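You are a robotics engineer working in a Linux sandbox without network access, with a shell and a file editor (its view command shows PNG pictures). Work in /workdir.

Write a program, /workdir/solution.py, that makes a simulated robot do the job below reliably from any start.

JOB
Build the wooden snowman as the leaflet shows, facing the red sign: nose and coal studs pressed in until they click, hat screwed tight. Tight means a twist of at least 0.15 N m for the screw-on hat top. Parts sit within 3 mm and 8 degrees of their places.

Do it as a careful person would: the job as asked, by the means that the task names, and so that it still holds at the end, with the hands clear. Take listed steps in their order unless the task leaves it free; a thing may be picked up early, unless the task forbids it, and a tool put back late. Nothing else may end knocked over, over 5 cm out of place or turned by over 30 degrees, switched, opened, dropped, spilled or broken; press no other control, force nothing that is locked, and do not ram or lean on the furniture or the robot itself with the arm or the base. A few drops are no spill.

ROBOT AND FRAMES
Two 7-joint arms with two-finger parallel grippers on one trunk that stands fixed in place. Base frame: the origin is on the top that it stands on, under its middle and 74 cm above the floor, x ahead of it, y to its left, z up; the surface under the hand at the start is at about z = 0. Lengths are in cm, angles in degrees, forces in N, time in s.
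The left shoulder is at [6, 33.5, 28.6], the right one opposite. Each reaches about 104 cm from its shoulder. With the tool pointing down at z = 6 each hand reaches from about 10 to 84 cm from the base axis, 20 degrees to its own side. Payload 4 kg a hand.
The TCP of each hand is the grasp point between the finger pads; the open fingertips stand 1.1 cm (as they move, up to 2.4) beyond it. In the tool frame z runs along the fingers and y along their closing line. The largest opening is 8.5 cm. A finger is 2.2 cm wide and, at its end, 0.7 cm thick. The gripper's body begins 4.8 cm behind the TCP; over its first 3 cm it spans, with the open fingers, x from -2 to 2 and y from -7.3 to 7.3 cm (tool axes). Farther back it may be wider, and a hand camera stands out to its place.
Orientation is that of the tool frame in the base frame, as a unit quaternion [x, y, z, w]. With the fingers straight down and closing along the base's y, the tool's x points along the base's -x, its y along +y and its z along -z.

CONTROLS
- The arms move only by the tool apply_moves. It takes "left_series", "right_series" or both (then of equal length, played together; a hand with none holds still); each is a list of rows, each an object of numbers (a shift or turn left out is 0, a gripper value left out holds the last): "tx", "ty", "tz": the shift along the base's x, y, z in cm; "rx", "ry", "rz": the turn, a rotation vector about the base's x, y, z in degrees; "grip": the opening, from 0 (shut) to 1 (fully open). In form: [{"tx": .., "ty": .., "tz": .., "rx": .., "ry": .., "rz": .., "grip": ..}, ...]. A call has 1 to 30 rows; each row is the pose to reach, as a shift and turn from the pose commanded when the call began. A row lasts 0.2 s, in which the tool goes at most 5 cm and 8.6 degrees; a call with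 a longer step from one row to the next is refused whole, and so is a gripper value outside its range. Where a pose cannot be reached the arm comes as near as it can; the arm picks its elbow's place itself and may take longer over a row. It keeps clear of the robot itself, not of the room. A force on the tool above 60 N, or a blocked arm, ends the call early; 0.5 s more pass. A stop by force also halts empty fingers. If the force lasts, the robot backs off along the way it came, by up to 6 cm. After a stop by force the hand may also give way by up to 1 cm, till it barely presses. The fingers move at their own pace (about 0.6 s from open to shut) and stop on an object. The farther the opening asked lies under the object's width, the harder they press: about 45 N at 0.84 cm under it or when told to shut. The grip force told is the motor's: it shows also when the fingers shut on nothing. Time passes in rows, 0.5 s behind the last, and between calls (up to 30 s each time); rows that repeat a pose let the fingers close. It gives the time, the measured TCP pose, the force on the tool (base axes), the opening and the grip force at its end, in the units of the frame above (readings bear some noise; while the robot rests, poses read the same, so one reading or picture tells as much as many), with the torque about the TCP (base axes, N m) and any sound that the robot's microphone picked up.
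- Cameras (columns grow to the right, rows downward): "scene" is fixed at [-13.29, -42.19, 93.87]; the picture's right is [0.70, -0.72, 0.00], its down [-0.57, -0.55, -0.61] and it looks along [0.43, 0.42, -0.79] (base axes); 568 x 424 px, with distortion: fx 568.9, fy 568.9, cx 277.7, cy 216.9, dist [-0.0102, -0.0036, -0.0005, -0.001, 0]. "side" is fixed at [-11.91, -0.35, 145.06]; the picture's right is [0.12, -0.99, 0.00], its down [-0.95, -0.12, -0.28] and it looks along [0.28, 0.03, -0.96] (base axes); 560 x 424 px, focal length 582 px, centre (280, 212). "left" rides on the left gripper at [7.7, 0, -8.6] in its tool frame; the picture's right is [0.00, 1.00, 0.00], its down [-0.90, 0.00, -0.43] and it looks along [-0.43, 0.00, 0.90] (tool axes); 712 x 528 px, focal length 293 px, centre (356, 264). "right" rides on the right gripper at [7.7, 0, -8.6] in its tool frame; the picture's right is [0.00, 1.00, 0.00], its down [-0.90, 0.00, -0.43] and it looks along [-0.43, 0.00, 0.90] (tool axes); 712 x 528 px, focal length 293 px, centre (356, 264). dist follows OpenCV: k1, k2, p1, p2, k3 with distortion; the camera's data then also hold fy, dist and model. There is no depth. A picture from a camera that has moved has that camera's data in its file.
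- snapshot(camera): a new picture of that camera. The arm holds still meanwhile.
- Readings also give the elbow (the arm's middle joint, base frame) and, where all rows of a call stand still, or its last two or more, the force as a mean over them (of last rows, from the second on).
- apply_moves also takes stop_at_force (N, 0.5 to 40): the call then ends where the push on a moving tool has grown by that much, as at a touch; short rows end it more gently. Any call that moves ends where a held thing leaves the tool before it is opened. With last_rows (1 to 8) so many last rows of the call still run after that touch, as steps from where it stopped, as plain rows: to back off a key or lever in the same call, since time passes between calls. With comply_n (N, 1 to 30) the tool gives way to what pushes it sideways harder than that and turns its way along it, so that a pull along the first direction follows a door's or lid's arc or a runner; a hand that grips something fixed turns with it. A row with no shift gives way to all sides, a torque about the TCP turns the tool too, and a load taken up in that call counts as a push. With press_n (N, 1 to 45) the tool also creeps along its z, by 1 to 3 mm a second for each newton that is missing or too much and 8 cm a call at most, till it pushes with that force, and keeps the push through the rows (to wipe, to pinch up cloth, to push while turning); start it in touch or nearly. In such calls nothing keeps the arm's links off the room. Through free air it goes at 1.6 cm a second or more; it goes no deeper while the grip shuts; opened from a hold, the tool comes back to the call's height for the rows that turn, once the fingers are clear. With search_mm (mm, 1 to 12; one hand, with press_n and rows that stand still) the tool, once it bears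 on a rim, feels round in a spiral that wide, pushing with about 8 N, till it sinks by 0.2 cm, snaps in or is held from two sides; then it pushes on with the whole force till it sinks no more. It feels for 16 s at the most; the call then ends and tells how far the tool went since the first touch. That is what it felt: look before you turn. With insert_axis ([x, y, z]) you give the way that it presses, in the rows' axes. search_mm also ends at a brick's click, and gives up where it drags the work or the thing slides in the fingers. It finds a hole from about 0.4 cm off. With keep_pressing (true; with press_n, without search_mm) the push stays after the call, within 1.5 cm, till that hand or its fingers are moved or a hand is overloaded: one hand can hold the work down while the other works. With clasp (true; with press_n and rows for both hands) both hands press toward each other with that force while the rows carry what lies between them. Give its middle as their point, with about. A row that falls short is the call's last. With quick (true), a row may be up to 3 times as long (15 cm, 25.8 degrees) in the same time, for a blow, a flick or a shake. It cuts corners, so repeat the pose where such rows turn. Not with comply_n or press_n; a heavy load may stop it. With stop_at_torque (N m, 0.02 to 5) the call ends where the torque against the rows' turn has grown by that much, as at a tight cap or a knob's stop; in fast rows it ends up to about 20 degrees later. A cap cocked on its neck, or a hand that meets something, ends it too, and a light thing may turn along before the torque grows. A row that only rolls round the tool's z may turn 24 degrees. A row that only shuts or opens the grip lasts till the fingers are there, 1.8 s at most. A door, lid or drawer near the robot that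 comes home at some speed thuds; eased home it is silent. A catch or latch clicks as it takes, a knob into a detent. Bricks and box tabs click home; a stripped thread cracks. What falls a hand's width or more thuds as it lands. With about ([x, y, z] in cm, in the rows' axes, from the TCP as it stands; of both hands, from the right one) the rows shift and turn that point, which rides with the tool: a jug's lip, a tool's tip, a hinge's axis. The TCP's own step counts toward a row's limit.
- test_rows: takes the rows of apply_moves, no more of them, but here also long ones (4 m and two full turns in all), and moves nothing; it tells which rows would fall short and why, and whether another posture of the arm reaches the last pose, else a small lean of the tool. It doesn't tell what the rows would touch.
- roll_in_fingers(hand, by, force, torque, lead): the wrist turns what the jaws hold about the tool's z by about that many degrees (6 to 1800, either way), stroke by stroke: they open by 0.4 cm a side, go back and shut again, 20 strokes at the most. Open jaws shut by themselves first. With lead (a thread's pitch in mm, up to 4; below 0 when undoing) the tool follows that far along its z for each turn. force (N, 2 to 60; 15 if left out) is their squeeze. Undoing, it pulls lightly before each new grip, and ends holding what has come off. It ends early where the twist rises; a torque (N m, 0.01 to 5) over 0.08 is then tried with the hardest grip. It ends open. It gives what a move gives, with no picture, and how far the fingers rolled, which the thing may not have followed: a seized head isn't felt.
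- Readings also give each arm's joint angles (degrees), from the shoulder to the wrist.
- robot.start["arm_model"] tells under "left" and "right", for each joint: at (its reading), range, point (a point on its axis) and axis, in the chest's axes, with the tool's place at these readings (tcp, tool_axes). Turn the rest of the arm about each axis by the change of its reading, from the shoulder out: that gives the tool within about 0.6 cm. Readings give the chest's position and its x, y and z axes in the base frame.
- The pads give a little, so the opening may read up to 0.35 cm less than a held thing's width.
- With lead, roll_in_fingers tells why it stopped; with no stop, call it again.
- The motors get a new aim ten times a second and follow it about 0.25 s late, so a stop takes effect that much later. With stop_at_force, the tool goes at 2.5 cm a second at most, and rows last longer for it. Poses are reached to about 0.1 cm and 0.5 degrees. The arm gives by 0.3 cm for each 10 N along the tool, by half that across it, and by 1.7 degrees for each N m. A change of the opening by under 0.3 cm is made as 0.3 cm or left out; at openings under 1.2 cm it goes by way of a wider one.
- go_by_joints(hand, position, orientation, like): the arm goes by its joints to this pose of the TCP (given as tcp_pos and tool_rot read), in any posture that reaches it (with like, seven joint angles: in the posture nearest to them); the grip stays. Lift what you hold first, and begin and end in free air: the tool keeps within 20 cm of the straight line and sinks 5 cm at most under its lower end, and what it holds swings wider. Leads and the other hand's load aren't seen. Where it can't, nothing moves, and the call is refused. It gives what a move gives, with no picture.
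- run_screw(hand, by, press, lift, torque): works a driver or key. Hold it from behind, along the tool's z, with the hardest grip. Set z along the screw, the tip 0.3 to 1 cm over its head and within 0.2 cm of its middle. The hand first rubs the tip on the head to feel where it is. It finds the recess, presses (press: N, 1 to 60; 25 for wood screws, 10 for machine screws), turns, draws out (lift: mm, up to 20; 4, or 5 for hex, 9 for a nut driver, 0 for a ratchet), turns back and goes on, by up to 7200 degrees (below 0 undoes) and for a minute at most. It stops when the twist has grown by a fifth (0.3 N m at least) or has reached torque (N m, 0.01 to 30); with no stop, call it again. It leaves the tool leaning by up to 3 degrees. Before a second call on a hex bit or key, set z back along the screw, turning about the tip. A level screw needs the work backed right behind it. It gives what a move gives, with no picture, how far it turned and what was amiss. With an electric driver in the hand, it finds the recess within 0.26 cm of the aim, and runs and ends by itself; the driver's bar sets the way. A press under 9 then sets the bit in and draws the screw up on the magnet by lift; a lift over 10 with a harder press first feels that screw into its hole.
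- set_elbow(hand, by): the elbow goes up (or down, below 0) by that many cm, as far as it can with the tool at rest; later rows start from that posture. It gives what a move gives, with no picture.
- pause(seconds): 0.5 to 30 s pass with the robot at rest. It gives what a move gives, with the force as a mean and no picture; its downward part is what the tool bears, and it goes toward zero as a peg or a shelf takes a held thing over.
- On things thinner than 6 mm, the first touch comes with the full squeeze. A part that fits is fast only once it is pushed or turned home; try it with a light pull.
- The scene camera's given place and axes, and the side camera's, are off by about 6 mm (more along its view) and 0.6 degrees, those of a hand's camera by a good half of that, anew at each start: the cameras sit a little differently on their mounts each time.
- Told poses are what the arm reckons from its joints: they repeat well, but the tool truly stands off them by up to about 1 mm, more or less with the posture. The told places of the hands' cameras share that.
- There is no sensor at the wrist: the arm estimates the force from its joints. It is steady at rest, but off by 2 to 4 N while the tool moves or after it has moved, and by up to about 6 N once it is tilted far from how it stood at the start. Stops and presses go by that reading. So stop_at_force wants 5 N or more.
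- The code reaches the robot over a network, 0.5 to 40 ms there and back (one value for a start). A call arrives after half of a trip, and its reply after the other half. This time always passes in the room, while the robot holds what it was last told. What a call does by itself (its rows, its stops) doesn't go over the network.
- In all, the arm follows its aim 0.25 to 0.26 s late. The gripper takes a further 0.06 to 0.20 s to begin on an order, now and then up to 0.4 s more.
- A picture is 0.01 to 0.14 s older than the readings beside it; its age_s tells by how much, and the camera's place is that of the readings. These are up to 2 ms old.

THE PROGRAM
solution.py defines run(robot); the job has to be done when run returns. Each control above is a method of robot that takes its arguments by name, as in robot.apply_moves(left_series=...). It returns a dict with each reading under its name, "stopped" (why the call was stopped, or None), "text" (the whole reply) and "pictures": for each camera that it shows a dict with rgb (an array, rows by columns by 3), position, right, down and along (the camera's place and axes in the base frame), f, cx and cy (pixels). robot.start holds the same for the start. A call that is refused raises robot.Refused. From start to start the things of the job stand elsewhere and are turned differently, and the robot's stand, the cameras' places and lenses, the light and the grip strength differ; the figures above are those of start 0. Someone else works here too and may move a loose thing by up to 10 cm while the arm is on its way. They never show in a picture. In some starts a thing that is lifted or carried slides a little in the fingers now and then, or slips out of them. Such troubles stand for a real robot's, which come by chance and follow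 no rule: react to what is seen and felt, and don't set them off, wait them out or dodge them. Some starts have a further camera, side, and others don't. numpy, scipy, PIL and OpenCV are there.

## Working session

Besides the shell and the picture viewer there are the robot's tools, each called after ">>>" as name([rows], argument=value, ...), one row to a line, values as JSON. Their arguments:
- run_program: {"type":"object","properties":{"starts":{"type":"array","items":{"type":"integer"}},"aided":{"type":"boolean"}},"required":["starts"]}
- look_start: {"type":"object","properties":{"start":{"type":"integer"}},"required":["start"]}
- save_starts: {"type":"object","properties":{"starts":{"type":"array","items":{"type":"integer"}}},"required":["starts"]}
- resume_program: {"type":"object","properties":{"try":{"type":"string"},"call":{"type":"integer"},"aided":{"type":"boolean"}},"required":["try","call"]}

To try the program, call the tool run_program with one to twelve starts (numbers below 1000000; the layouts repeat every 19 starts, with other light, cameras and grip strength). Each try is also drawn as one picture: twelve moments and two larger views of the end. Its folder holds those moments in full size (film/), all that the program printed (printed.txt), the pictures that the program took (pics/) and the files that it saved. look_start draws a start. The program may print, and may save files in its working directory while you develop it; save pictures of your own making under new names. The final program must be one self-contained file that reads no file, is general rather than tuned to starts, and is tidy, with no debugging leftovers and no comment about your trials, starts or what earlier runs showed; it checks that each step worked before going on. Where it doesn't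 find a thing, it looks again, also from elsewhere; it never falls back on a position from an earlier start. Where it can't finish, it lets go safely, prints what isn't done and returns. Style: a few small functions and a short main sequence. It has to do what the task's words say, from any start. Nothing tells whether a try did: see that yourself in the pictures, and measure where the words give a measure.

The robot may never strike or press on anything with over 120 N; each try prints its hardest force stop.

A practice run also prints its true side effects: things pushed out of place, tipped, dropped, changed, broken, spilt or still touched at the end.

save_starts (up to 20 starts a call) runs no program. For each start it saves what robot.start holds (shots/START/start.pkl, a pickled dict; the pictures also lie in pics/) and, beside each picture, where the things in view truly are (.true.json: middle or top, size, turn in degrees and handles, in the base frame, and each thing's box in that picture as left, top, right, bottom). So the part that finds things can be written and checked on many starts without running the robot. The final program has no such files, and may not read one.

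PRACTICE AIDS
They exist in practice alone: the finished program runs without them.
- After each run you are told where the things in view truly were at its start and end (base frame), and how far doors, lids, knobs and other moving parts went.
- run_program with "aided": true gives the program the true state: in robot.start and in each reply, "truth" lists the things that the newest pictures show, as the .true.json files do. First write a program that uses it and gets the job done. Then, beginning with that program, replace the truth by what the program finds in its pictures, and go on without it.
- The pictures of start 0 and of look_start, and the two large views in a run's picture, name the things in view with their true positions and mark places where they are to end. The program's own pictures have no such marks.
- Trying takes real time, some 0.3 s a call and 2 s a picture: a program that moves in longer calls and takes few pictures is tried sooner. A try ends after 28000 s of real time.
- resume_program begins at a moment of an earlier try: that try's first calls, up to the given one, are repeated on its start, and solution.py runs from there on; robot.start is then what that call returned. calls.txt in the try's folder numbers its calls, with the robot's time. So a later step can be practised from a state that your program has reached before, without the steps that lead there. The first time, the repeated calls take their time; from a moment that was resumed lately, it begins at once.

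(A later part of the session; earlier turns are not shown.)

>>> run_program(starts=[100,101,102,103,104,105,106,107], aided=true)

```text
start 100: the program ran to its end; ended at 211 s after 106 calls; force stops 0; side effects: none; picture: runs/009_start100/film.png
truly, at the start (base frame, cm): snowman stand middle [21.4, -6.1, 9.3], turned 4.0 degrees; big snowball middle [17.0, 7.6, 2.7], turned -72.0 degrees; middle snowball middle [31.9, 20.1, 2.3], turned -88.0 degrees; snowman head middle [21.8, 16.6, 1.9], turned -67.0 degrees; knitted scarf ring middle [12.0, 23.5, 0.5], turned -151.0 degrees; top hat brim middle [21.5, -36.2, 0.6], turned 115.0 degrees; twig arm middle [38.2, -18.8, 3.5], turned -5.0 degrees; twig arm middle [37.7, -23.7, 3.5], turned -5.0 degrees; little fir tree middle [33.3, 9.9, 3.6], turned 34.0 degrees; toy broom middle [36.7, -34.7, 4.8], turned -95.0 degrees; screw-on hat top middle [55.0, -28.9, 1.2], turned 162.0 degrees; carrot nose middle [23.0, -25.3, 0.6], turned -1.0 degrees; coal stud middle [32.6, -44.4, 0.7], turned -55.0 degrees; coal stud middle [22.3, -18.5, 0.7], turned -132.0 degrees; snowman leaflet middle [55.5, 2.0, 13.3], turned -85.0 degrees; peg board middle [34.7, -26.5, 0.9], turned -95.0 degrees
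truly, at the end (base frame, cm): snowman stand middle [21.4, -6.1, 9.3], turned 4.0 degrees; big snowball middle [17.2, 7.6, 2.7], turned -72.0 degrees; middle snowball middle [31.9, 20.1, 2.3], turned -88.0 degrees; snowman head middle [21.8, 16.6, 1.9], turned -67.0 degrees; knitted scarf ring middle [12.0, 23.5, 0.5], turned -151.0 degrees; top hat brim middle [21.5, -36.2, 0.6], turned 115.0 degrees; twig arm middle [38.2, -18.8, 3.5], turned -5.0 degrees; twig arm middle [37.7, -23.7, 3.5], turned -5.0 degrees; little fir tree middle [33.4, 9.9, 3.6], turned 34.0 degrees; toy broom middle [36.9, -34.7, 4.8], turned -95.0 degrees; screw-on hat top middle [55.0, -28.9, 1.2], turned 162.0 degrees; carrot nose middle [23.0, -25.3, 0.6], turned -1.0 degrees; coal stud middle [23.4, -41.9, 0.7], turned -51.0 degrees; coal stud middle [22.3, -18.5, 0.7], turned -132.0 degrees; peg board middle [34.7, -26.5, 0.9], turned -95.0 degrees

start 101: the program ran to its end; ended at 166 s after 90 calls; force stops 0; side effects: none; picture: runs/009_start101/film.png
truly, at the start (base frame, cm): snowman stand middle [6.8, 16.1, 9.3], turned -153.0 degrees; big snowball middle [17.1, 32.0, 2.7], turned -55.0 degrees; middle snowball middle [14.6, 46.1, 2.3], turned -89.0 degrees; snowman head middle [33.6, 31.0, 1.9], turned -46.0 degrees; knitted scarf ring middle [39.2, 41.5, 0.5], turned 19.0 degrees; top hat brim middle [8.7, -2.7, 0.6], turned -71.0 degrees; twig arm middle [33.7, 4.5, 3.5], turned 2.0 degrees; twig arm middle [33.8, -0.5, 3.5], turned 2.0 degrees; little fir tree middle [27.5, 23.8, 3.6], turned 161.0 degrees; toy broom middle [34.2, -11.5, 4.8], turned -88.0 degrees; screw-on hat top middle [20.4, -4.1, 1.2], turned 84.0 degrees; carrot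 nose middle [21.8, 14.2, 0.6], turned 136.0 degrees; coal stud middle [32.8, 24.4, 0.7], turned 53.0 degrees; coal stud middle [31.2, 12.6, 0.7], turned 61.0 degrees; peg board middle [31.1, -3.6, 0.9], turned -88.0 degrees; snowman leaflet middle [54.3, 13.5, 13.3], turned -88.0 degrees
truly, at the end (base frame, cm): snowman stand middle [6.8, 16.1, 9.3], turned -153.0 degrees; big snowball middle [17.1, 32.0, 2.7], turned -55.0 degrees; middle snowball middle [14.6, 46.1, 2.3], turned -89.0 degrees; snowman head middle [38.8, 30.2, 1.9], turned -48.0 degrees; knitted scarf ring middle [39.2, 41.4, 0.5], turned 18.0 degrees; top hat brim middle [8.7, -2.7, 0.6], turned -71.0 degrees; twig arm middle [33.7, 4.5, 3.5], turned 1.0 degrees; twig arm middle [33.8, -0.5, 3.5], turned 2.0 degrees; little fir tree middle [27.4, 23.8, 3.6], turned 161.0 degrees; toy broom middle [34.2, -11.5, 4.8], turned -88.0 degrees; screw-on hat top middle [20.4, -4.0, 1.2], turned 84.0 degrees; carrot nose middle [21.8, 14.2, 0.6], turned 136.0 degrees; coal stud middle [32.8, 24.3, 0.7], turned -37.0 degrees; coal stud middle [31.2, 12.6, 0.7], turned 61.0 degrees; peg board middle [31.1, -3.6, 0.9], turned -88.0 degrees; snowman leaflet middle [54.3, 13.5, 13.3], turned -88.0 degrees

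start 102: the program ran to its end; ended at 256 s after 132 calls; force stops 0; side effects: none; picture: runs/009_start102/film.png
truly, at the start (base frame, cm): snowman stand middle [18.6, 2.2, 9.3], turned -85.0 degrees; big snowball middle [23.0, 22.1, 2.7], turned -85.0 degrees; middle snowball middle [40.9, 28.1, 2.3], turned -89.0 degrees; snowman head middle [33.5, 26.4, 1.9], turned -48.0 degrees; knitted scarf ring middle [39.5, 9.6, 0.5], turned 0.0 degrees; top hat brim middle [34.1, -3.6, 0.6], turned -168.0 degrees; twig arm middle [40.7, -12.6, 3.5], turned -15.0 degrees; twig arm middle [39.4, -17.4, 3.5], turned -15.0 degrees; little fir tree middle [42.2, 15.0, 3.6], turned -84.0 degrees; toy broom middle [36.6, -28.0, 4.8], turned -105.0 degrees; screw-on hat top middle [15.0, -13.8, 1.2], turned 142.0 degrees; carrot nose middle [37.7, 3.7, 0.6], turned 107.0 degrees; coal stud middle [32.5, 3.1, 0.7], turned -21.0 degrees; coal stud middle [21.3, -11.1, 0.7], turned -140.0 degrees; snowman leaflet middle [57.9, 8.1, 13.3], turned -91.0 degrees; peg board middle [36.0, -19.6, 0.9], turned -105.0 degrees
truly, at the end (base frame, cm): snowman stand middle [18.6, 2.2, 9.3], turned -85.0 degrees; big snowball middle [23.0, 22.0, 2.7], turned -85.0 degrees; middle snowball middle [40.8, 28.1, 2.3], turned -90.0 degrees; snowman head middle [33.5, 26.4, 1.9], turned -48.0 degrees; knitted scarf ring middle [39.5, 9.5, 0.5], turned -1.0 degrees; top hat brim middle [39.5, -1.8, 0.6], turned -169.0 degrees; twig arm middle [40.8, -12.5, 3.5], turned -15.0 degrees; twig arm middle [39.4, -17.4, 3.5], turned -15.0 degrees; little fir tree middle [42.3, 14.9, 3.6], turned -84.0 degrees; toy broom middle [36.8, -27.7, 4.8], turned -105.0 degrees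; screw-on hat top middle [15.0, -13.8, 1.2], turned 142.0 degrees; carrot nose middle [37.7, 3.7, 0.6], turned 107.0 degrees; coal stud middle [32.4, 3.0, 0.7], turned -21.0 degrees; coal stud middle [21.3, -11.1, 0.7], turned -140.0 degrees; peg board middle [36.0, -19.6, 0.9], turned -105.0 degrees

start 103: the program ran to its end; ended at 197 s after 108 calls; force stops 0; side effects: none; picture: runs/009_start103/film.png
truly, at the start (base frame, cm): snowman stand middle [13.6, 10.9, 9.3], turned 84.0 degrees; big snowball middle [19.7, 25.6, 2.7], turned -45.0 degrees; middle snowball middle [21.7, 34.7, 2.3], turned -80.0 degrees; snowman head middle [29.8, 26.5, 1.9], turned -45.0 degrees; knitted scarf ring middle [28.2, 5.7, 0.5], turned 17.0 degrees; top hat brim middle [21.3, -2.6, 0.6], turned 24.0 degrees; twig arm middle [35.3, -3.5, 3.5], turned 8.0 degrees; twig arm middle [36.0, -8.5, 3.5], turned 8.0 degrees; little fir tree middle [40.3, 4.3, 3.6], turned 155.0 degrees; toy broom middle [37.5, -19.4, 4.8], turned -82.0 degrees; screw-on hat top middle [7.5, -13.7, 1.2], turned 120.0 degrees; carrot nose middle [39.5, 11.3, 0.6], turned 70.0 degrees; coal stud middle [13.4, -4.8, 0.7], turned -81.0 degrees; coal stud middle [31.5, 11.2, 0.7], turned -36.0 degrees; snowman leaflet middle [55.0, 14.4, 13.3], turned -87.0 degrees; wood paint pot middle [58.5, 48.6, 3.1], turned -65.0 degrees
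truly, at the end (base frame, cm): snowman stand middle [13.6, 10.9, 9.3], turned 84.0 degrees; big snowball middle [19.8, 25.6, 2.7], turned -45.0 degrees; middle snowball middle [21.7, 34.7, 2.3], turned -80.0 degrees; snowman head middle [29.8, 26.5, 1.9], turned -45.0 degrees; knitted scarf ring middle [28.2, 5.7, 0.5], turned 17.0 degrees; top hat brim middle [21.1, -2.6, 0.6], turned 24.0 degrees; twig arm middle [35.3, -3.5, 3.5], turned 9.0 degrees; twig arm middle [36.0, -8.5, 3.5], turned 8.0 degrees; little fir tree middle [40.1, 4.2, 3.6], turned 156.0 degrees; toy broom middle [37.4, -19.4, 4.8], turned -82.0 degrees; screw-on hat top middle [7.4, -13.7, 1.2], turned 119.0 degrees; carrot nose middle [39.5, 11.3, 0.6], turned 70.0 degrees; coal stud middle [13.3, -4.9, 0.7], turned -81.0 degrees; coal stud middle [31.5, 11.2, 0.7], turned -36.0 degrees; peg board middle [33.6, -11.8, 0.9], turned -82.0 degrees; snowman leaflet middle [55.0, 14.4, 13.3], turned -87.0 degrees

start 104: the program ran to its end; ended at 268 s after 132 calls; force stops 0; side effects: none; picture: runs/009_start104/film.png
truly, at the start (base frame, cm): snowman stand middle [33.0, 7.2, 9.3], turned -174.0 degrees; big snowball middle [18.5, 11.8, 2.7], turned -85.0 degrees; middle snowball middle [20.2, 25.7, 2.3], turned -126.0 degrees; snowman head middle [36.9, 24.7, 1.9], turned -54.0 degrees; knitted scarf ring middle [44.5, 33.6, 0.5], turned -110.0 degrees; top hat brim middle [16.6, 4.2, 0.6], turned -78.0 degrees; twig arm middle [44.7, -9.8, 3.5], turned 0.0 degrees; twig arm middle [44.8, -14.8, 3.5], turned 0.0 degrees; little fir tree middle [30.4, -19.2, 3.6], turned -26.0 degrees; toy broom middle [44.8, -25.8, 4.8], turned -90.0 degrees; screw-on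 hat top middle [16.0, -10.0, 1.2], turned 15.0 degrees; carrot nose middle [28.1, -5.5, 0.6], turned 95.0 degrees; coal stud middle [33.9, -32.3, 0.7], turned -142.0 degrees; coal stud middle [43.9, -4.3, 0.7], turned -58.0 degrees; snowman leaflet middle [61.1, 4.2, 13.3], turned -91.0 degrees; peg board middle [42.0, -17.8, 0.9], turned -90.0 degrees
truly, at the end (base frame, cm): snowman stand middle [33.0, 7.2, 9.3], turned -174.0 degrees; big snowball middle [18.6, 11.7, 2.7], turned -85.0 degrees; middle snowball middle [20.2, 31.4, 2.3], turned -126.0 degrees; snowman head middle [36.9, 24.8, 1.9], turned -54.0 degrees; knitted scarf ring middle [44.5, 33.6, 0.5], turned -109.0 degrees; top hat brim middle [16.7, 4.1, 0.6], turned -78.0 degrees; twig arm middle [44.7, -9.7, 3.5], turned 0.0 degrees; twig arm middle [44.7, -14.8, 3.5], turned 0.0 degrees; little fir tree middle [30.4, -19.1, 3.6], turned -27.0 degrees; toy broom middle [44.8, -25.7, 4.8], turned -89.0 degrees; screw-on hat top middle [16.0, -10.1, 1.2], turned 11.0 degrees; carrot nose middle [28.1, -5.5, 0.6], turned 95.0 degrees; coal stud middle [34.0, -32.3, 0.7], turned -142.0 degrees; coal stud middle [43.9, -4.3, 0.7], turned -58.0 degrees; peg board middle [42.0, -17.8, 0.9], turned -90.0 degrees; snowman leaflet middle [61.1, 4.2, 13.3], turned -91.0 degrees

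start 105: the program ran to its end; ended at 231 s after 111 calls; force stops 0; side effects: none; picture: runs/009_start105/film.png
truly, at the start (base frame, cm): snowman stand middle [26.9, 13.1, 9.3], turned -4.0 degrees; big snowball middle [21.5, 27.3, 2.7], turned -83.0 degrees; middle snowball middle [29.7, 33.8, 2.3], turned -95.0 degrees; snowman head middle [32.3, 25.5, 1.9], turned -62.0 degrees; knitted scarf ring middle [12.5, 26.1, 0.5], turned -7.0 degrees; top hat brim middle [10.1, -1.6, 0.6], turned -41.0 degrees; twig arm middle [35.4, -6.3, 3.5], turned -4.0 degrees; twig arm middle [35.1, -11.3, 3.5], turned -4.0 degrees; little fir tree middle [17.9, -19.5, 3.6], turned 63.0 degrees; toy broom middle [34.3, -22.3, 4.8], turned -94.0 degrees; screw-on hat top middle [8.0, 8.8, 1.2], turned -165.0 degrees; carrot nose middle [46.7, -17.1, 0.6], turned -128.0 degrees; coal stud middle [37.0, 6.8, 0.7], turned -63.0 degrees; coal stud middle [17.2, 15.6, 0.7], turned 95.0 degrees; snowman leaflet middle [52.9, 18.8, 13.3], turned -96.0 degrees; peg board middle [32.1, -14.1, 0.9], turned -94.0 degrees
truly, at the end (base frame, cm): snowman stand middle [26.9, 13.1, 9.3], turned -4.0 degrees; big snowball middle [21.5, 27.2, 2.7], turned -83.0 degrees; middle snowball middle [29.7, 33.8, 2.3], turned -95.0 degrees; snowman head middle [32.3, 25.6, 1.9], turned -62.0 degrees; knitted scarf ring middle [12.5, 26.1, 0.5], turned -7.0 degrees; top hat brim middle [10.1, -1.7, 0.6], turned -41.0 degrees; twig arm middle [35.5, -6.3, 3.5], turned 27.0 degrees; twig arm middle [35.1, -11.3, 3.5], turned -4.0 degrees; little fir tree middle [18.0, -19.4, 3.6], turned 63.0 degrees; toy broom middle [34.4, -22.2, 4.8], turned -94.0 degrees; screw-on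 hat top middle [8.0, 8.8, 1.2], turned -165.0 degrees; carrot nose middle [46.7, -17.1, 0.6], turned -128.0 degrees; coal stud middle [37.0, 6.8, 0.7], turned -63.0 degrees; coal stud middle [17.2, 15.6, 0.7], turned 95.0 degrees; peg board middle [32.1, -14.1, 0.9], turned -94.0 degrees

start 106: the program ran to its end; ended at 222 s after 120 calls; force stops 0; side effects: none; picture: runs/009_start106/film.png
truly, at the start (base frame, cm): snowman stand middle [22.6, 11.4, 9.3], turned 20.0 degrees; big snowball middle [20.0, 26.3, 2.7], turned -92.0 degrees; middle snowball middle [19.8, 35.1, 2.3], turned -94.0 degrees; snowman head middle [43.8, 28.2, 1.9], turned -68.0 degrees; knitted scarf ring middle [45.0, 11.1, 0.5], turned 12.0 degrees; top hat brim middle [38.6, 19.4, 0.6], turned 14.0 degrees; twig arm middle [42.4, -5.7, 3.5], turned -3.0 degrees; twig arm middle [42.1, -10.7, 3.5], turned -3.0 degrees; little fir tree middle [37.1, 2.4, 3.6], turned -158.0 degrees; toy broom middle [41.5, -21.7, 4.8], turned -93.0 degrees; screw-on hat top middle [38.5, 10.8, 1.2], turned -83.0 degrees; carrot nose middle [17.0, -12.2, 0.6], turned 127.0 degrees; coal stud middle [20.1, 0.4, 0.7], turned 0.0 degrees; coal stud middle [40.4, -29.8, 0.7], turned 7.0 degrees; peg board middle [39.1, -13.5, 0.9], turned -93.0 degrees; snowman leaflet middle [60.9, 10.2, 13.3], turned -88.0 degrees
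truly, at the end (base frame, cm): snowman stand middle [22.6, 11.4, 9.3], turned 20.0 degrees; big snowball middle [20.1, 26.3, 2.7], turned -92.0 degrees; middle snowball middle [19.8, 35.1, 2.3], turned -94.0 degrees; snowman head middle [43.9, 28.3, 1.9], turned -68.0 degrees; knitted scarf ring middle [45.1, 11.0, 0.5], turned 12.0 degrees; top hat brim middle [38.6, 19.4, 0.6], turned 14.0 degrees; twig arm middle [42.4, -5.7, 3.5], turned -4.0 degrees; twig arm middle [42.1, -10.6, 3.5], turned -3.0 degrees; little fir tree middle [37.0, 2.5, 3.6], turned -158.0 degrees; toy broom middle [41.4, -21.4, 4.8], turned -93.0 degrees; screw-on hat top middle [38.4, 10.8, 1.2], turned -83.0 degrees; carrot nose middle [17.0, -12.2, 0.6], turned 127.0 degrees; coal stud middle [20.1, 0.5, 0.7], turned 0.0 degrees; coal stud middle [40.4, -29.8, 0.7], turned 7.0 degrees; peg board middle [39.1, -13.5, 0.9], turned -93.0 degrees; snowman leaflet middle [60.9, 10.2, 13.3], turned -88.0 degrees

start 107: the program ran to its end; ended at 249 s after 130 calls; force stops 0; side effects: none; picture: runs/009_start107/film.png
truly, at the start (base frame, cm): snowman stand middle [23.6, -4.3, 9.3], turned -55.0 degrees; big snowball middle [27.8, 11.9, 2.7], turned -86.0 degrees; middle snowball middle [27.5, 21.2, 2.3], turned -108.0 degrees; snowman head middle [43.7, 10.0, 1.9], turned -92.0 degrees; knitted scarf ring middle [38.3, -8.7, 0.5], turned -78.0 degrees; top hat brim middle [20.7, -24.4, 0.6], turned -45.0 degrees; twig arm middle [44.7, -17.0, 3.5], turned 2.0 degrees; twig arm middle [44.8, -22.0, 3.5], turned 2.0 degrees; little fir tree middle [31.4, -21.9, 3.6], turned 41.0 degrees; toy broom middle [45.1, -33.0, 4.8], turned -88.0 degrees; screw-on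 hat top middle [57.0, -29.8, 1.2], turned 130.0 degrees; carrot nose middle [21.8, -33.1, 0.6], turned 150.0 degrees; coal stud middle [40.0, -2.9, 0.7], turned -48.0 degrees; coal stud middle [46.5, -1.5, 0.7], turned 51.0 degrees; snowman leaflet middle [60.7, -0.9, 13.3], turned -94.0 degrees; peg board middle [42.1, -25.1, 0.9], turned -88.0 degrees
truly, at the end (base frame, cm): snowman stand middle [23.6, -4.3, 9.3], turned -55.0 degrees; big snowball middle [27.8, 11.9, 2.7], turned -86.0 degrees; middle snowball middle [26.4, 27.3, 2.3], turned -107.0 degrees; snowman head middle [43.8, 10.1, 1.9], turned -92.0 degrees; knitted scarf ring middle [38.3, -8.6, 0.5], turned -78.0 degrees; top hat brim middle [20.7, -24.4, 0.6], turned -48.0 degrees; twig arm middle [44.8, -17.0, 3.5], turned 11.0 degrees; twig arm middle [44.9, -22.0, 3.5], turned 1.0 degrees; little fir tree middle [31.4, -21.8, 3.6], turned 41.0 degrees; toy broom middle [45.1, -32.7, 4.8], turned -89.0 degrees; screw-on hat top middle [57.0, -29.8, 1.2], turned 130.0 degrees; carrot nose middle [21.8, -33.1, 0.6], turned 150.0 degrees; coal stud middle [40.0, -2.9, 0.7], turned -48.0 degrees; coal stud middle [46.5, -1.5, 0.7], turned 51.0 degrees; peg board middle [42.1, -25.0, 0.9], turned -89.0 degrees; snowman leaflet middle [60.7, -0.9, 13.3], turned -94.0 degrees
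```

```bash
cd /workdir; for R in $(ls -d runs/* | tail -8); do echo $R; grep EV $R/log.txt | sed -E 's/ +/ /g; s/held d \[ ?-?0\.1? -?0\.1? -?0\.1? ?\] rot \[ ?-?[012]\. -?[012]\. -?[012]\.\]/ok/; s/EV //' | tr '\n' ';'; echo; done
```

```text
runs/009_start100
big right 5.6 26.9 ok;middle left 4.93 26.9 ok;scarf nopick;head right 4.13 27.5 ok;brim nopick;hat right 2.85 26.1 ok;stud1 right 0.0 21.4 lost before 0 [([23.4, -41.9, 0.7], -51.0, 90, [0.0, 1.4]), ([22.3, -18.5, 0.7], -132.0, 90, [0.0, 1.4])] from [ 32.31 -43.99];nose nopick;tree left 3.17 26.6 ok;twig1 right 1.41 26.3 ok;broom right 1.6 26.5 ok;time 238.9028639793396;
runs/009_start101
big nopick;middle nopick;scarf left 3.79 31.6 ok;head left 0.0 23.3 lost before 0 [([38.8, 30.2, 1.9], -48.0, 90, [0.0, 3.7])] from [33.6 31. ];brim nopick;hat left 2.83 31.2 held d [ 0.2 -0.1 -0. ] rot [ 0. 0. -0.];stud1 left 1.36 32.1 held d [ 0.5 -0.5 -0. ] rot [ 0. -0. 90.];nose nopick;tree right 3.17 31.9 ok;twig1 right 1.36 31.9 ok;broom right 1.63 32.0 ok;time 175.7383415699005;
runs/009_start102
big right 5.8 23.4 ok;middle left 4.91 22.5 ok;scarf left 3.81 22.6 ok;head left 4.2 23.5 ok;brim right 0.0 17.9 lost before 0 [([39.5, -1.8, 0.6], -169.0, 0, [0.0, 1.1])] from [34.1 -3.6];hat left 2.84 22.7 ok;stud1 left 1.36 22.7 held d [ 0.5 0.6 -0. ] rot [ -0. 0. -87.];nose nopick;tree left 3.13 22.7 ok;twig1 right 1.36 23.3 ok;broom right 1.63 22.7 ok;time 300.5647110939026;
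runs/009_start103
big right 5.72 28.2 ok;middle nopick;scarf right 3.73 28.1 held d [ 0. -0. 0.2] rot [-0. 0. 0.];head nopick;brim left 2.57 27.9 held d [-0.1 0.2 0.1] rot [0. 0. 0.];hat left 2.83 28.2 ok;stud1 left 1.35 27.8 held d [ 0.5 0.6 -0. ] rot [ -0. 0. -90.];nose nopick;tree left 3.16 28.4 ok;twig1 left 1.4 27.3 ok;broom right 1.59 27.7 ok;time 223.1555871963501;
runs/009_start104
big right 5.73 26.8 ok;middle right 0.0 21.8 lost before 0 [([20.2, 31.4, 2.3], -126.0, 90, [0.0, 4.5])] from [20.2 25.7];scarf left 3.81 27.0 ok;head left 4.19 26.0 ok;brim left 2.56 27.3 ok;hat left 2.85 26.9 held d [ 0.1 -0. 0.1] rot [0. 0. 3.];stud1 right 1.36 26.7 held d [ 0.4 0.6 -0.1] rot [ -0. 0. -91.];nose nopick;tree left 3.17 26.7 ok;twig1 left 1.36 26.9 ok;broom right 1.63 26.9 ok;time 319.62680864334106;
runs/009_start105
big right 5.8 37.8 ok;middle nopick;scarf nopick;head left 4.2 37.7 ok;brim left 2.59 37.6 ok;hat right 2.83 37.8 ok;stud1 right 1.36 37.8 held d [ 0.5 -0.5 -0.1] rot [ 0. 0. 90.];nose nopick;tree left 3.12 38.1 ok;twig1 left 1.4 37.7 held d [ 0.1 -0. -0. ] rot [ -0. 0. -31.];broom right 1.63 38.0 ok;time 263.2932026386261;
runs/009_start106
big right 5.73 23.8 ok;middle nopick;scarf left 3.8 23.8 ok;head left 4.12 24.0 ok;brim left 2.6 23.8 ok;hat left 2.83 23.5 ok;stud1 left 1.36 23.8 held d [ 0.5 -0.6 -0. ] rot [ 0. 0. 95.];nose nopick;tree left 3.13 23.8 ok;twig1 left 1.4 24.0 ok;broom right 1.63 23.7 ok;time 239.91648769378662;
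runs/009_start107
big right 5.81 34.3 ok;middle right 0.0 26.1 lost before 0 [([26.4, 27.3, 2.3], -107.0, 90, [0.0, 4.5])] from [27.5 21.2];scarf right 3.81 34.6 ok;head right 4.16 34.2 ok;brim left 2.59 34.9 held d [0.1 0. 0.1] rot [ 0. -0. 3.];hat right 2.83 34.8 ok;stud1 right 1.35 35.0 held d [ 0.5 -0.5 -0. ] rot [ 0. 0. 85.];nose nopick;tree right 3.13 34.8 held d [-0. -0.1 -0.3] rot [-0. 0. -0.];twig1 right 1.35 35.1 ok;broom right 1.65 35.2 ok;time 281.61195397377014;
```

```bash
cd /workdir; ls; ls dev runs | head -80; wc -l dev/*.py
```

```text
dev
pics
runs
shots
solution.py
start0
dev:
base.py
core0.py
exp1.py
exp2.py
exp3.py
expc.py
lay.png
lay.py
leaf1.png
leaf2.png
m.png
mont.py
ov.txt
overview.py
sceneA.png
sceneB.png
sideA.png
sideB.png
t.py
vis.py

runs:
002_start0
003_start0
004_start0
005_start0
006_start6
007_start2
008_start21
009_start100
009_start101
009_start102
009_start103
009_start104
009_start105
009_start106
009_start107
   80 dev/base.py
  201 dev/core0.py
   41 dev/exp1.py
   34 dev/exp2.py
   30 dev/exp3.py
   21 dev/expc.py
   27 dev/lay.py
    9 dev/mont.py
    6 dev/overview.py
   14 dev/t.py
   24 dev/vis.py
  487 total
```

```bash
cd /workdir; cat dev/core0.py; cat dev/expc.py
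```

```text
import numpy as np, pickle, time
from scipy.spatial.transform import Rotation
np.set_printoptions(precision=2,suppress=True,linewidth=200)
X, Y, Z = np.eye(3)
norm = np.linalg.norm
def unit(v):
    v = np.asarray(v, float); return v / (norm(v, axis=-1, keepdims=True) + 1e-12)
def shift(*v):
    T = np.eye(4); T[:3, 3] = v[0] if len(v) == 1 else v; return T
def turn(axis, deg):
    T = np.eye(4); T[:3, :3] = Rotation.from_rotvec(unit(axis) * deg, degrees=True).as_matrix(); return T
def apply(T, P): return np.asarray(P) @ T[:3, :3].T + T[:3, 3]
inv = np.linalg.inv
DOWN = turn(Y, 180)
def lean(yaw, tilt): return turn(Z, yaw) @ turn(Y, -tilt) @ DOWN
def tip(w): return np.sqrt(5.715**2 - (w / 2 - .49)**2) - 3.25
def chain(a, b, r, gap=None):
    n = int(norm(np.subtract(b, a)) / (gap or r)) + 2
    return np.c_[np.linspace(a, b, n), np.full(n, r)]
def placed(T, S): return np.c_[apply(T, S[:, :3]), S[:, 3]]
def hand_boxes(w):
    t, h = tip(w), w / 2
    out = max(6.2, h + 3.1)
    F = [(0, h + .38, t - 1.9, 1.1, .38, 1.9, 0), (0, h + 1.05, t - 2.2, 1.0, .35, 1.6, 0),
         (0, h + 1.7, t - 4.35, 1.7, 1.4, .95, 0), (0, (h + 3.1 + out) / 4 + h / 4 + .15, t - 5.9, 2, (h + 3.1 + out) / 4 - h / 4 - .15, .9, 0)]
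    B = [(x, s * y, *rest) for x, y, *rest in F for s in (1, -1)]
    B += [(0, 0, -7.2, 2, out, 2.4, 0), (0, 0, -18, 0, 0, 7, 3.9), (8.1, 0, -9.6, .6, .4, .6, 1.1), (5.4, 0, -11, 1.5, 0, .4, .5),
          (5.8, 0, -14.6, 1.2, 3.5, .5, 1.2), (-4.2, 0, -9.85, 1.1, 1.6, 1.85, 0), (0, 0, -31, 0, 0, 0, 5.7)]
    return np.array(B, float)
def hand_gap(tools, w, world):
    "room between the hand and world, per tool and box"
    B = hand_boxes(w); R, p = tools[:, :3, :3], tools[:, :3, 3]
    gap = R[:, 2] @ B[:, :3].T + p[:, 2:] - abs(R[:, 2]) @ B[:, 3:6].T - B[:, 6]
    P = ((world[None, :, :3] - p[:, None]) @ R).astype(np.float32)
    for i, b in enumerate(B.astype(np.float32)):
        d = np.maximum(abs(P - b[:3]) - b[3:6], 0)
        gap[:, i] = np.minimum(gap[:, i], (np.sqrt((d * d).sum(-1)) - world[:, 3]).min(1) - b[6])
    return gap
SIDE = dict(left=1, right=-1)
UPPER, FORE, HAND = 42.1, 31.4, 31.0
def shoulder(hand): return np.array([6, 33 * SIDE[hand], 28.6])
def zyz(M, flip):
    s = np.where(flip, -1., 1.)
    return np.degrees(np.stack([np.arctan2(s * M[..., 1, 2], s * M[..., 0, 2]), s * np.arccos(np.clip(M[..., 2, 2], -1, 1)), np.arctan2(s * M[..., 2, 1], -s * M[..., 2, 0])], -1))
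def posture(hand, tools, swivel, flip):
    R = tools[..., :3, :3]; S = shoulder(hand)
    W = tools[..., :3, 3] - HAND * R[..., 2]
    d = norm(W - S, axis=-1, keepdims=True); n = (W - S) / d
    c = np.clip((UPPER**2 + d * d - FORE**2) / (2 * UPPER * d), -1, .9999)
    u = unit(Z - n[..., 2:] * n); a = np.radians(swivel)
    e1 = c * n + np.sqrt(1 - c * c) * (np.cos(a) * u + np.sin(a) * np.cross(n, u))
    E = S + UPPER * e1; e2 = unit(W - E); y = unit(np.cross(e1, e2))
    F3 = np.stack([np.cross(y, e1), y, e1], -1); F4 = np.stack([np.cross(y, e2), y, e2], -2)
    q = np.concatenate([zyz(F3, F3[..., 2, 0] > 0), np.degrees(np.arccos((e1 * e2).sum(-1, keepdims=True))), zyz(F4 @ R * [-1, -1, 1], flip)], -1)
    s = SIDE[hand]
    return q * [-s, 1, s, 1, s, 1, s], E, W
def forward(hand, q):
    s = SIDE[hand]; a = np.array(q) * [-s, 1, s, 1, s, 1, s]
    T = shift(shoulder(hand)) @ turn(Z, a[0]) @ turn(Y, a[1]) @ turn(Z, a[2]) @ shift(0, 0, UPPER); E = T[:3, 3]
    T = T @ turn(Y, a[3]) @ shift(0, 0, FORE); W = T[:3, 3]
    return T @ turn(Z, a[4]) @ turn(Y, a[5]) @ turn(Z, a[6] + 180) @ shift(0, 0, HAND), E, W
def link_gap(A, B, world):
    D = (B - A)[..., None, :]; V = world[:, :3] - A[..., None, :]
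    t = np.clip((V * D).sum(-1) / (D * D).sum(-1), 0, 1)
    return (norm(V - t[..., None] * D, axis=-1) - world[:, 3]).min(-1)
LIMIT = np.array([172, 90, 175, 145, 175, 117, 175])
def best_postures(hand, paths, world, now):
    "paths: N x K x 4 x 4 ; returns margin (deg), cost, q at the first pose"
    best = np.full(len(paths), -1e9); Q = np.zeros((len(paths), 7)); M = np.full(len(paths), -99.)
    for swivel in (0, -15, 15, -30, 30, -45, 45, -60, 60):
        for flip in (False, True):
            q, E, W = posture(hand, paths, swivel, flip)
            if not flip: room = np.minimum(link_gap(E, W, world) - 4.5, link_gap(0 * E + shoulder(hand), E, world) - 5).min(1)
            m = np.minimum.reduce([((LIMIT - abs(q)) * [2, 1, 9, 2.5, 1, 1.5, 1]).min((1, 2)), (q[..., 3].min(1) - 25), 2 * (abs(q[..., 5]).min(1) - 8),
                                   120 - abs(np.diff(q[..., 4:], axis=1)).max((1, 2)), 5 * (room - 2)])
            val = np.minimum(m, 25) - .05 * abs(swivel) - .01 * abs(q[:, 0] - now) @ [1, 1, 1, 1, 2, 3, .5]
            k = val > best; best[k] = val[k]; Q[k] = q[k, 0]; M[k] = m[k]
    return M, best, Q
POST = np.vstack([[[0, 0, 1.5, 5.6], [0, 0, 6, 4.8]], chain([-.5, 0, 10], [-18, 0, 83], 2.3)] + [chain([-11, y, 9.4], [6.3, y, 9.4], 1.2) for y in (-1.6, 0, 1.6)])
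def column(hand, top=28.6): return chain(shoulder(hand) * [1, 1, 0], shoulder(hand) * [1, 1, 0] + [0, 0, top], 5.1, 3)
def slab(T, a, b, r, gap):
    u, v = np.meshgrid(np.linspace(r - a, a - r, int(2 * a / gap) + 1), np.linspace(r - b, b - r, int(2 * b / gap) + 1))
    return placed(T, np.c_[u.ravel(), v.ravel(), 0 * u.ravel(), 0 * u.ravel() + r * 1.1])
def lathe(profile):
    S = []
    z = np.arange(profile[0][0] + .25, profile[-1][0] - .1, .4)
    for h in z:
        r = np.interp(h, *np.array(profile).T)
        if r < .6: S.append([0, 0, h, r + .03])
        else: S += [[(r - .3) * np.cos(a), (r - .3) * np.sin(a), h, .36] for a in np.linspace(0, 2 * np.pi, int(r * 9), endpoint=False)]
    return np.array(S)
def ballshape(r, h): return np.array([[0, 0, h / 2, r]])
BODY = dict(big=ballshape(2.85, 5.4), middle=ballshape(2.45, 4.5), head=ballshape(2.05, 3.7), scarf=lathe([(0, 1.7), (.9, 1.7)]), brim=lathe([(0, 2.05), (.4, 2.05), (.41, 1.2), (1.1, 1.2)]),
    hat=np.array([[0, 0, .7, 1.4], [0, 0, 1.7, 1.4]]), stud=np.array([[0, 0, .3, .3], [0, 0, .7, .3], [0, 0, 1.45, .75]]), nose=np.array([[0, 0, .3, .3], [0, 0, .7, .3], [0, 0, 1.6, .66], [0, 0, 2.4, .5], [0, 0, 3.2, .35]]),
    tree=np.array([[0, 0, .4, .4], [0, 0, 2.4, 1.55], [0, 0, 3.8, 1.2], [0, 0, 5.2, .9], [0, 0, 6.5, .5]]),
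    twig=np.vstack([chain([0, 0, .3], [0, 0, 4], .32, .5), chain([0, 0, 4.5], [0, 0, 5.4], .72)]), broom=np.vstack([chain([0, 0, .3], [0, 0, 5], .32, .5), chain([0, 0, 5.8], [0, 0, 8.2], .9)]))
_d = slab(shift(0, 0, .8), 7.2, 7.2, .8, 1.2)
BODY['stand'] = np.vstack([_d[norm(_d[:, :2], axis=1) < 6.2], [[6.3 * np.cos(a), 6.3 * np.sin(a), .8, .9] for a in np.linspace(0, 6.28, 36)], chain([0, 0, 2], [0, 0, 18.3], .42, .5)])
BODY['board'] = slab(shift(0, 0, .9), 10.6, 5.3, .9, 1.5)
BODY['leaflet'] = np.vstack([slab(shift(0, -2.9, 13.3) @ turn(X, 63) @ shift(0, 0, -1.3), 21.5, 15.5, 1.5, 2.2), chain([-16, 3, 5], [16, 3, 5], 6)])
class Arm:
    def __init__(s, robot, hand):
        s.robot, s.hand, s.r = robot, hand, robot.start; s.T = s.pose(); s.quiet=False
    def g(s, k): return np.array(s.r[s.hand + '_' + k])
    def pose(s):
        T = shift(s.g('tcp_pos')); T[:3, :3] = Rotation.from_quat(s.g('tool_rot')).as_matrix(); return T
    def body(s):
        T, E, W = forward(s.hand, s.g('joint angles'))
        return np.vstack([chain(shoulder(s.hand), E, 5.2, 4), chain(E, W, 5, 4), chain(W, T[:3, 3], 5.5, 4), placed(T, np.array([[7, 0, -11, 4], [0, 4, -4, 4], [0, -4, -4, 4]]))])
    def report(s, what, T=None):
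        r = s.r
        ex = {k: v for k, v in r.items() if not k.startswith(('left_', 'right_', 'chest', 'left joints', 'right joints')) and k not in ('text', 'truth', 'pictures', 't', 'stopped')}
        log(f"[{CALLS[0]}]",what, s.hand[0], s.g('tcp_pos'), 'd', s.g('tcp_pos') - (s.T if T is None else T)[:3, 3], 'F', s.g('contact_force'), 'T', s.g('torque'), 'w', s.g('gripper_width'), s.g('gripper_force'), s.g('joint angles').round().astype(int), r['stopped'] or '', ex or '')
    def rows(s, T, step=4.5, astep=8):
        d = T[:3, 3] - s.T[:3, 3]; w = Rotation.from_matrix(T[:3, :3] @ s.T[:3, :3].T).as_rotvec(degrees=True)
        n = min(28, int(max(norm(d) / step, norm(w) / astep)) + 1)
        return [dict(zip(('tx', 'ty', 'tz', 'rx', 'ry', 'rz'), (np.r_[d, w] * i / n).tolist())) for i in range(1, n + 1)]
    def go(s, T=None, w=None, step=4.5, astep=8, hold=0, **kw):
        T = s.T if T is None else T
        rows = s.rows(T, step, astep)
        if w is not None: rows = [dict(r, grip=float(np.clip(w / 8.5, 0, 1))) for r in rows]
        CALLS[0]+=1
        s.r = s.robot.apply_moves(**{s.hand + '_series': rows + rows[-1:] * hold}, **kw)
        s.T = T; s.report('go')
        if s.r['stopped'] or 'out of reach' in s.r['text'] or 'press_n' in kw: s.T = s.pose()
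        return s.r
    def by(s, d, **kw): return s.go(shift(np.array(d,float)) @ s.T, **kw)
    def joints(s, T, like=None):
        kw = {} if like is None else dict(like=[float(v) for v in like])
        CALLS[0]+=1
        try: s.r = s.robot.go_by_joints(hand=s.hand, position=T[:3, 3].tolist(), orientation=Rotation.from_matrix(T[:3, :3]).as_quat().tolist(), **kw)
        except s.robot.Refused as e:
            log('refused', e); return None
        s.T = T; s.report('joints like %s' % (None if like is None else np.round(like).astype(int))); return s.r
    def snap(s, cam=None):
        CALLS[0]+=1
        r = s.robot.snapshot(camera=cam or s.hand); s.truth = r.get('truth'); log(f"[{CALLS[0]}] snap",cam or s.hand)
        return r['pictures'][cam or s.hand]
CALLS=[0]
LOG=[]
def log(*a):
    open('log.txt','a').write(' '.join(str(x) for x in a)+'\n')
NAMES = {'snowman stand': 'stand', 'big snowball': 'big', 'middle snowball': 'middle', 'snowman head': 'head', 'knitted scarf ring': 'scarf', 'top hat brim': 'brim', 'twig arm': 'twig', 'little fir tree': 'tree', 'toy broom': 'broom', 'screw-on hat top': 'hat', 'carrot nose': 'nose', 'coal stud': 'stud', 'peg board': 'board', 'snowman leaflet': 'leaflet'}
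def true_poses(truth):
    P = {}
    for t in truth:
        n = NAMES.get(t['name'])
        if not n: continue
        c = np.array(t['centre'], float); a = t['yaw']
        if n in ('stand', 'big', 'middle', 'head'): T = shift(c[0], c[1], t['foot_top_z'][0]) @ turn(Z, a - 90)
        elif n == 'stud': T = shift(c) @ turn(Z, a + 180) @ turn(Y, 180 - t['tilt']) @ shift(0, 0, -1)
        elif n == 'nose': T = shift(c) @ turn(Z, a) @ turn(Y, t['tilt']) @ shift(0, 0, -1.8)
        else: T = shift(c[0], c[1], t['foot_top_z'][0]) @ turn(Z, a)
        if n in ('stud', 'twig'): n += '2' if n + '1' in P else '1'
        P[n] = T
    return P
def kind(n): return n.rstrip('12')
def show_truth(r, *names):
    for t in r['truth']:
        if NAMES.get(t['name']) in names: log('   truth', t['name'], t['centre'], 'yaw', t['yaw'], 'tilt', t['tilt'], t['foot_top_z'], {k:v for k,v in t.items() if k not in('name','centre','size','yaw','tilt','foot_top_z','box')} or '')
SAFE = 32
def raised(T, z=SAFE): return shift(0, 0, max(0, z - T[2, 3])) @ T
class Cell:
    def __init__(s, robot, poses):
        s.robot = robot; s.arms = {h: Arm(robot, h) for h in SIDE}; s.poses = poses
    def other(s, arm): return s.arms['left' if arm.hand == 'right' else 'right']
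    def parked(s, hand):
        T = shift(10, 62 * SIDE[hand], 38) @ lean(-90 * SIDE[hand], 0)
        return T, best_postures(hand, np.array([[T, T]]), POST, s.arms[hand].g('joint angles'))[2][0]
    def park(s, arm):
        T, q = s.parked(arm.hand)
        if norm(arm.T[:3, 3] - T[:3, 3]) > 1:
            if arm.T[2, 3] < SAFE - 1: arm.go(raised(arm.T))
            arm.joints(T, q)
    def world(s, arm, skip=()):
        o = s.other(arm); T, E, W = forward(o.hand, s.parked(o.hand)[1])
        return np.vstack([POST, column('left'), column('right'), chain(shoulder(o.hand), E, 5.2, 4), chain(E, W, 5, 4), chain(W, T[:3, 3], 6, 4)] + [placed(T, BODY[kind(n)]) for n, T in s.poses.items() if n not in skip])
    def rate(s, arm, tools, widths, back=np.zeros(3), skip=()):
        "tools reached by coming down from SAFE, then along -back"
        world = s.world(arm, skip); tools = np.array(tools)
        near = world[norm(world[:, :2] - tools[0, :2, 3], axis=1) < 42]
        ends = shift(back) @ tools
        paths = np.stack([np.array([raised(T) for T in ends])] + [shift(0, 0, h) @ ends for h in (12, 8, 5, 2.5, 1)] + [ends, shift(back * .66) @ tools, shift(back * .33) @ tools, tools], 1)
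        room = np.full(len(tools), 9.)
        for k in range(paths.shape[1] - 1, -1, -1):
            for w in widths:
                ok = room > 0
                if ok.any(): room[ok] = np.minimum(room[ok], (hand_gap(paths[ok, k], w, near) * np.r_[8, 8, 3, 3, np.ones(11)]).min(1))
        score = np.full(len(tools), -99.); Q = np.zeros((len(tools), 7)); ok = room > .2
        if ok.any():
            big = world[(world[:, 2] + world[:, 3] > 12) & (norm(world[:, :2] - shoulder(arm.hand)[:2], axis=1) > 1)]
            M, val, Q[ok] = best_postures(arm.hand, paths[ok][:, [0, 1, 3, 6, 9]], big, arm.g('joint angles'))
            score[ok] = np.where(M > 4, np.minimum(room[ok], 2) + val / 15, -50)
        return score, Q
    def travel(s, arm, T, q):
        s.park(s.other(arm))
        if arm.T[2, 3] < SAFE - 1: arm.go(raised(arm.T))
        if not arm.joints(raised(T), q): arm.joints(raised(T))
def grasp(yaw, tilt, height, width, depth, across=0):
    "tool pose in the part frame: the point at height on the axis lies depth inside the fingertips"
    return shift(0, 0, height) @ lean(yaw, tilt) @ shift(-across, 0, depth - tip(width))
def pick(c,name,tilts,height,width,depth,seat,back,tied=False,across=0,yaws=range(0,360,15),hands=('left','right')):
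    best=None
    for h in hands:
        arm=c.arms[h]
        for tilt in tilts:
            G=[grasp(a,tilt,height,width,depth,across) for a in yaws]
            s1,Q1=c.rate(arm,[c.poses[name]@g for g in G],[min(8.5,width+1.8),width],skip=[name])
            s2,Q2=c.rate(arm,[seat@g for g in G],[min(8.5,width+1.2),width],back,skip=[name])
            if tied: i=j=np.argmax(np.minimum(s1,s2))
            else: i,j=np.argmax(s1),np.argmax(s2)
            v=min(s1[i],s2[j])
            if best is None or v>best[0]: best=(v,arm,G[i],Q1[i],G[j],Q2[j],tilt,list(yaws)[i],list(yaws)[j])
    v,arm,G1,q1,G2,q2,tilt,a1,a2=best
    log('PICK',name,arm.hand,round(v,2),'tilt',tilt,a1,a2)
    T=c.poses[name]@G1
    c.travel(arm,T,q1); arm.go(shift(0,0,9)@T,w=min(8.5,width+1.8)); arm.snap()
    arm.go(T,step=2,hold=1); arm.go(w=0); arm.snap()
    arm.by([0,0,3],step=1); del c.poses[name]
    return arm,G2,q2
def see(c,*names):
    r=c.robot.snapshot(camera='side'); CALLS[0]+=1; show_truth(r,*names); return true_poses(r['truth'])
```

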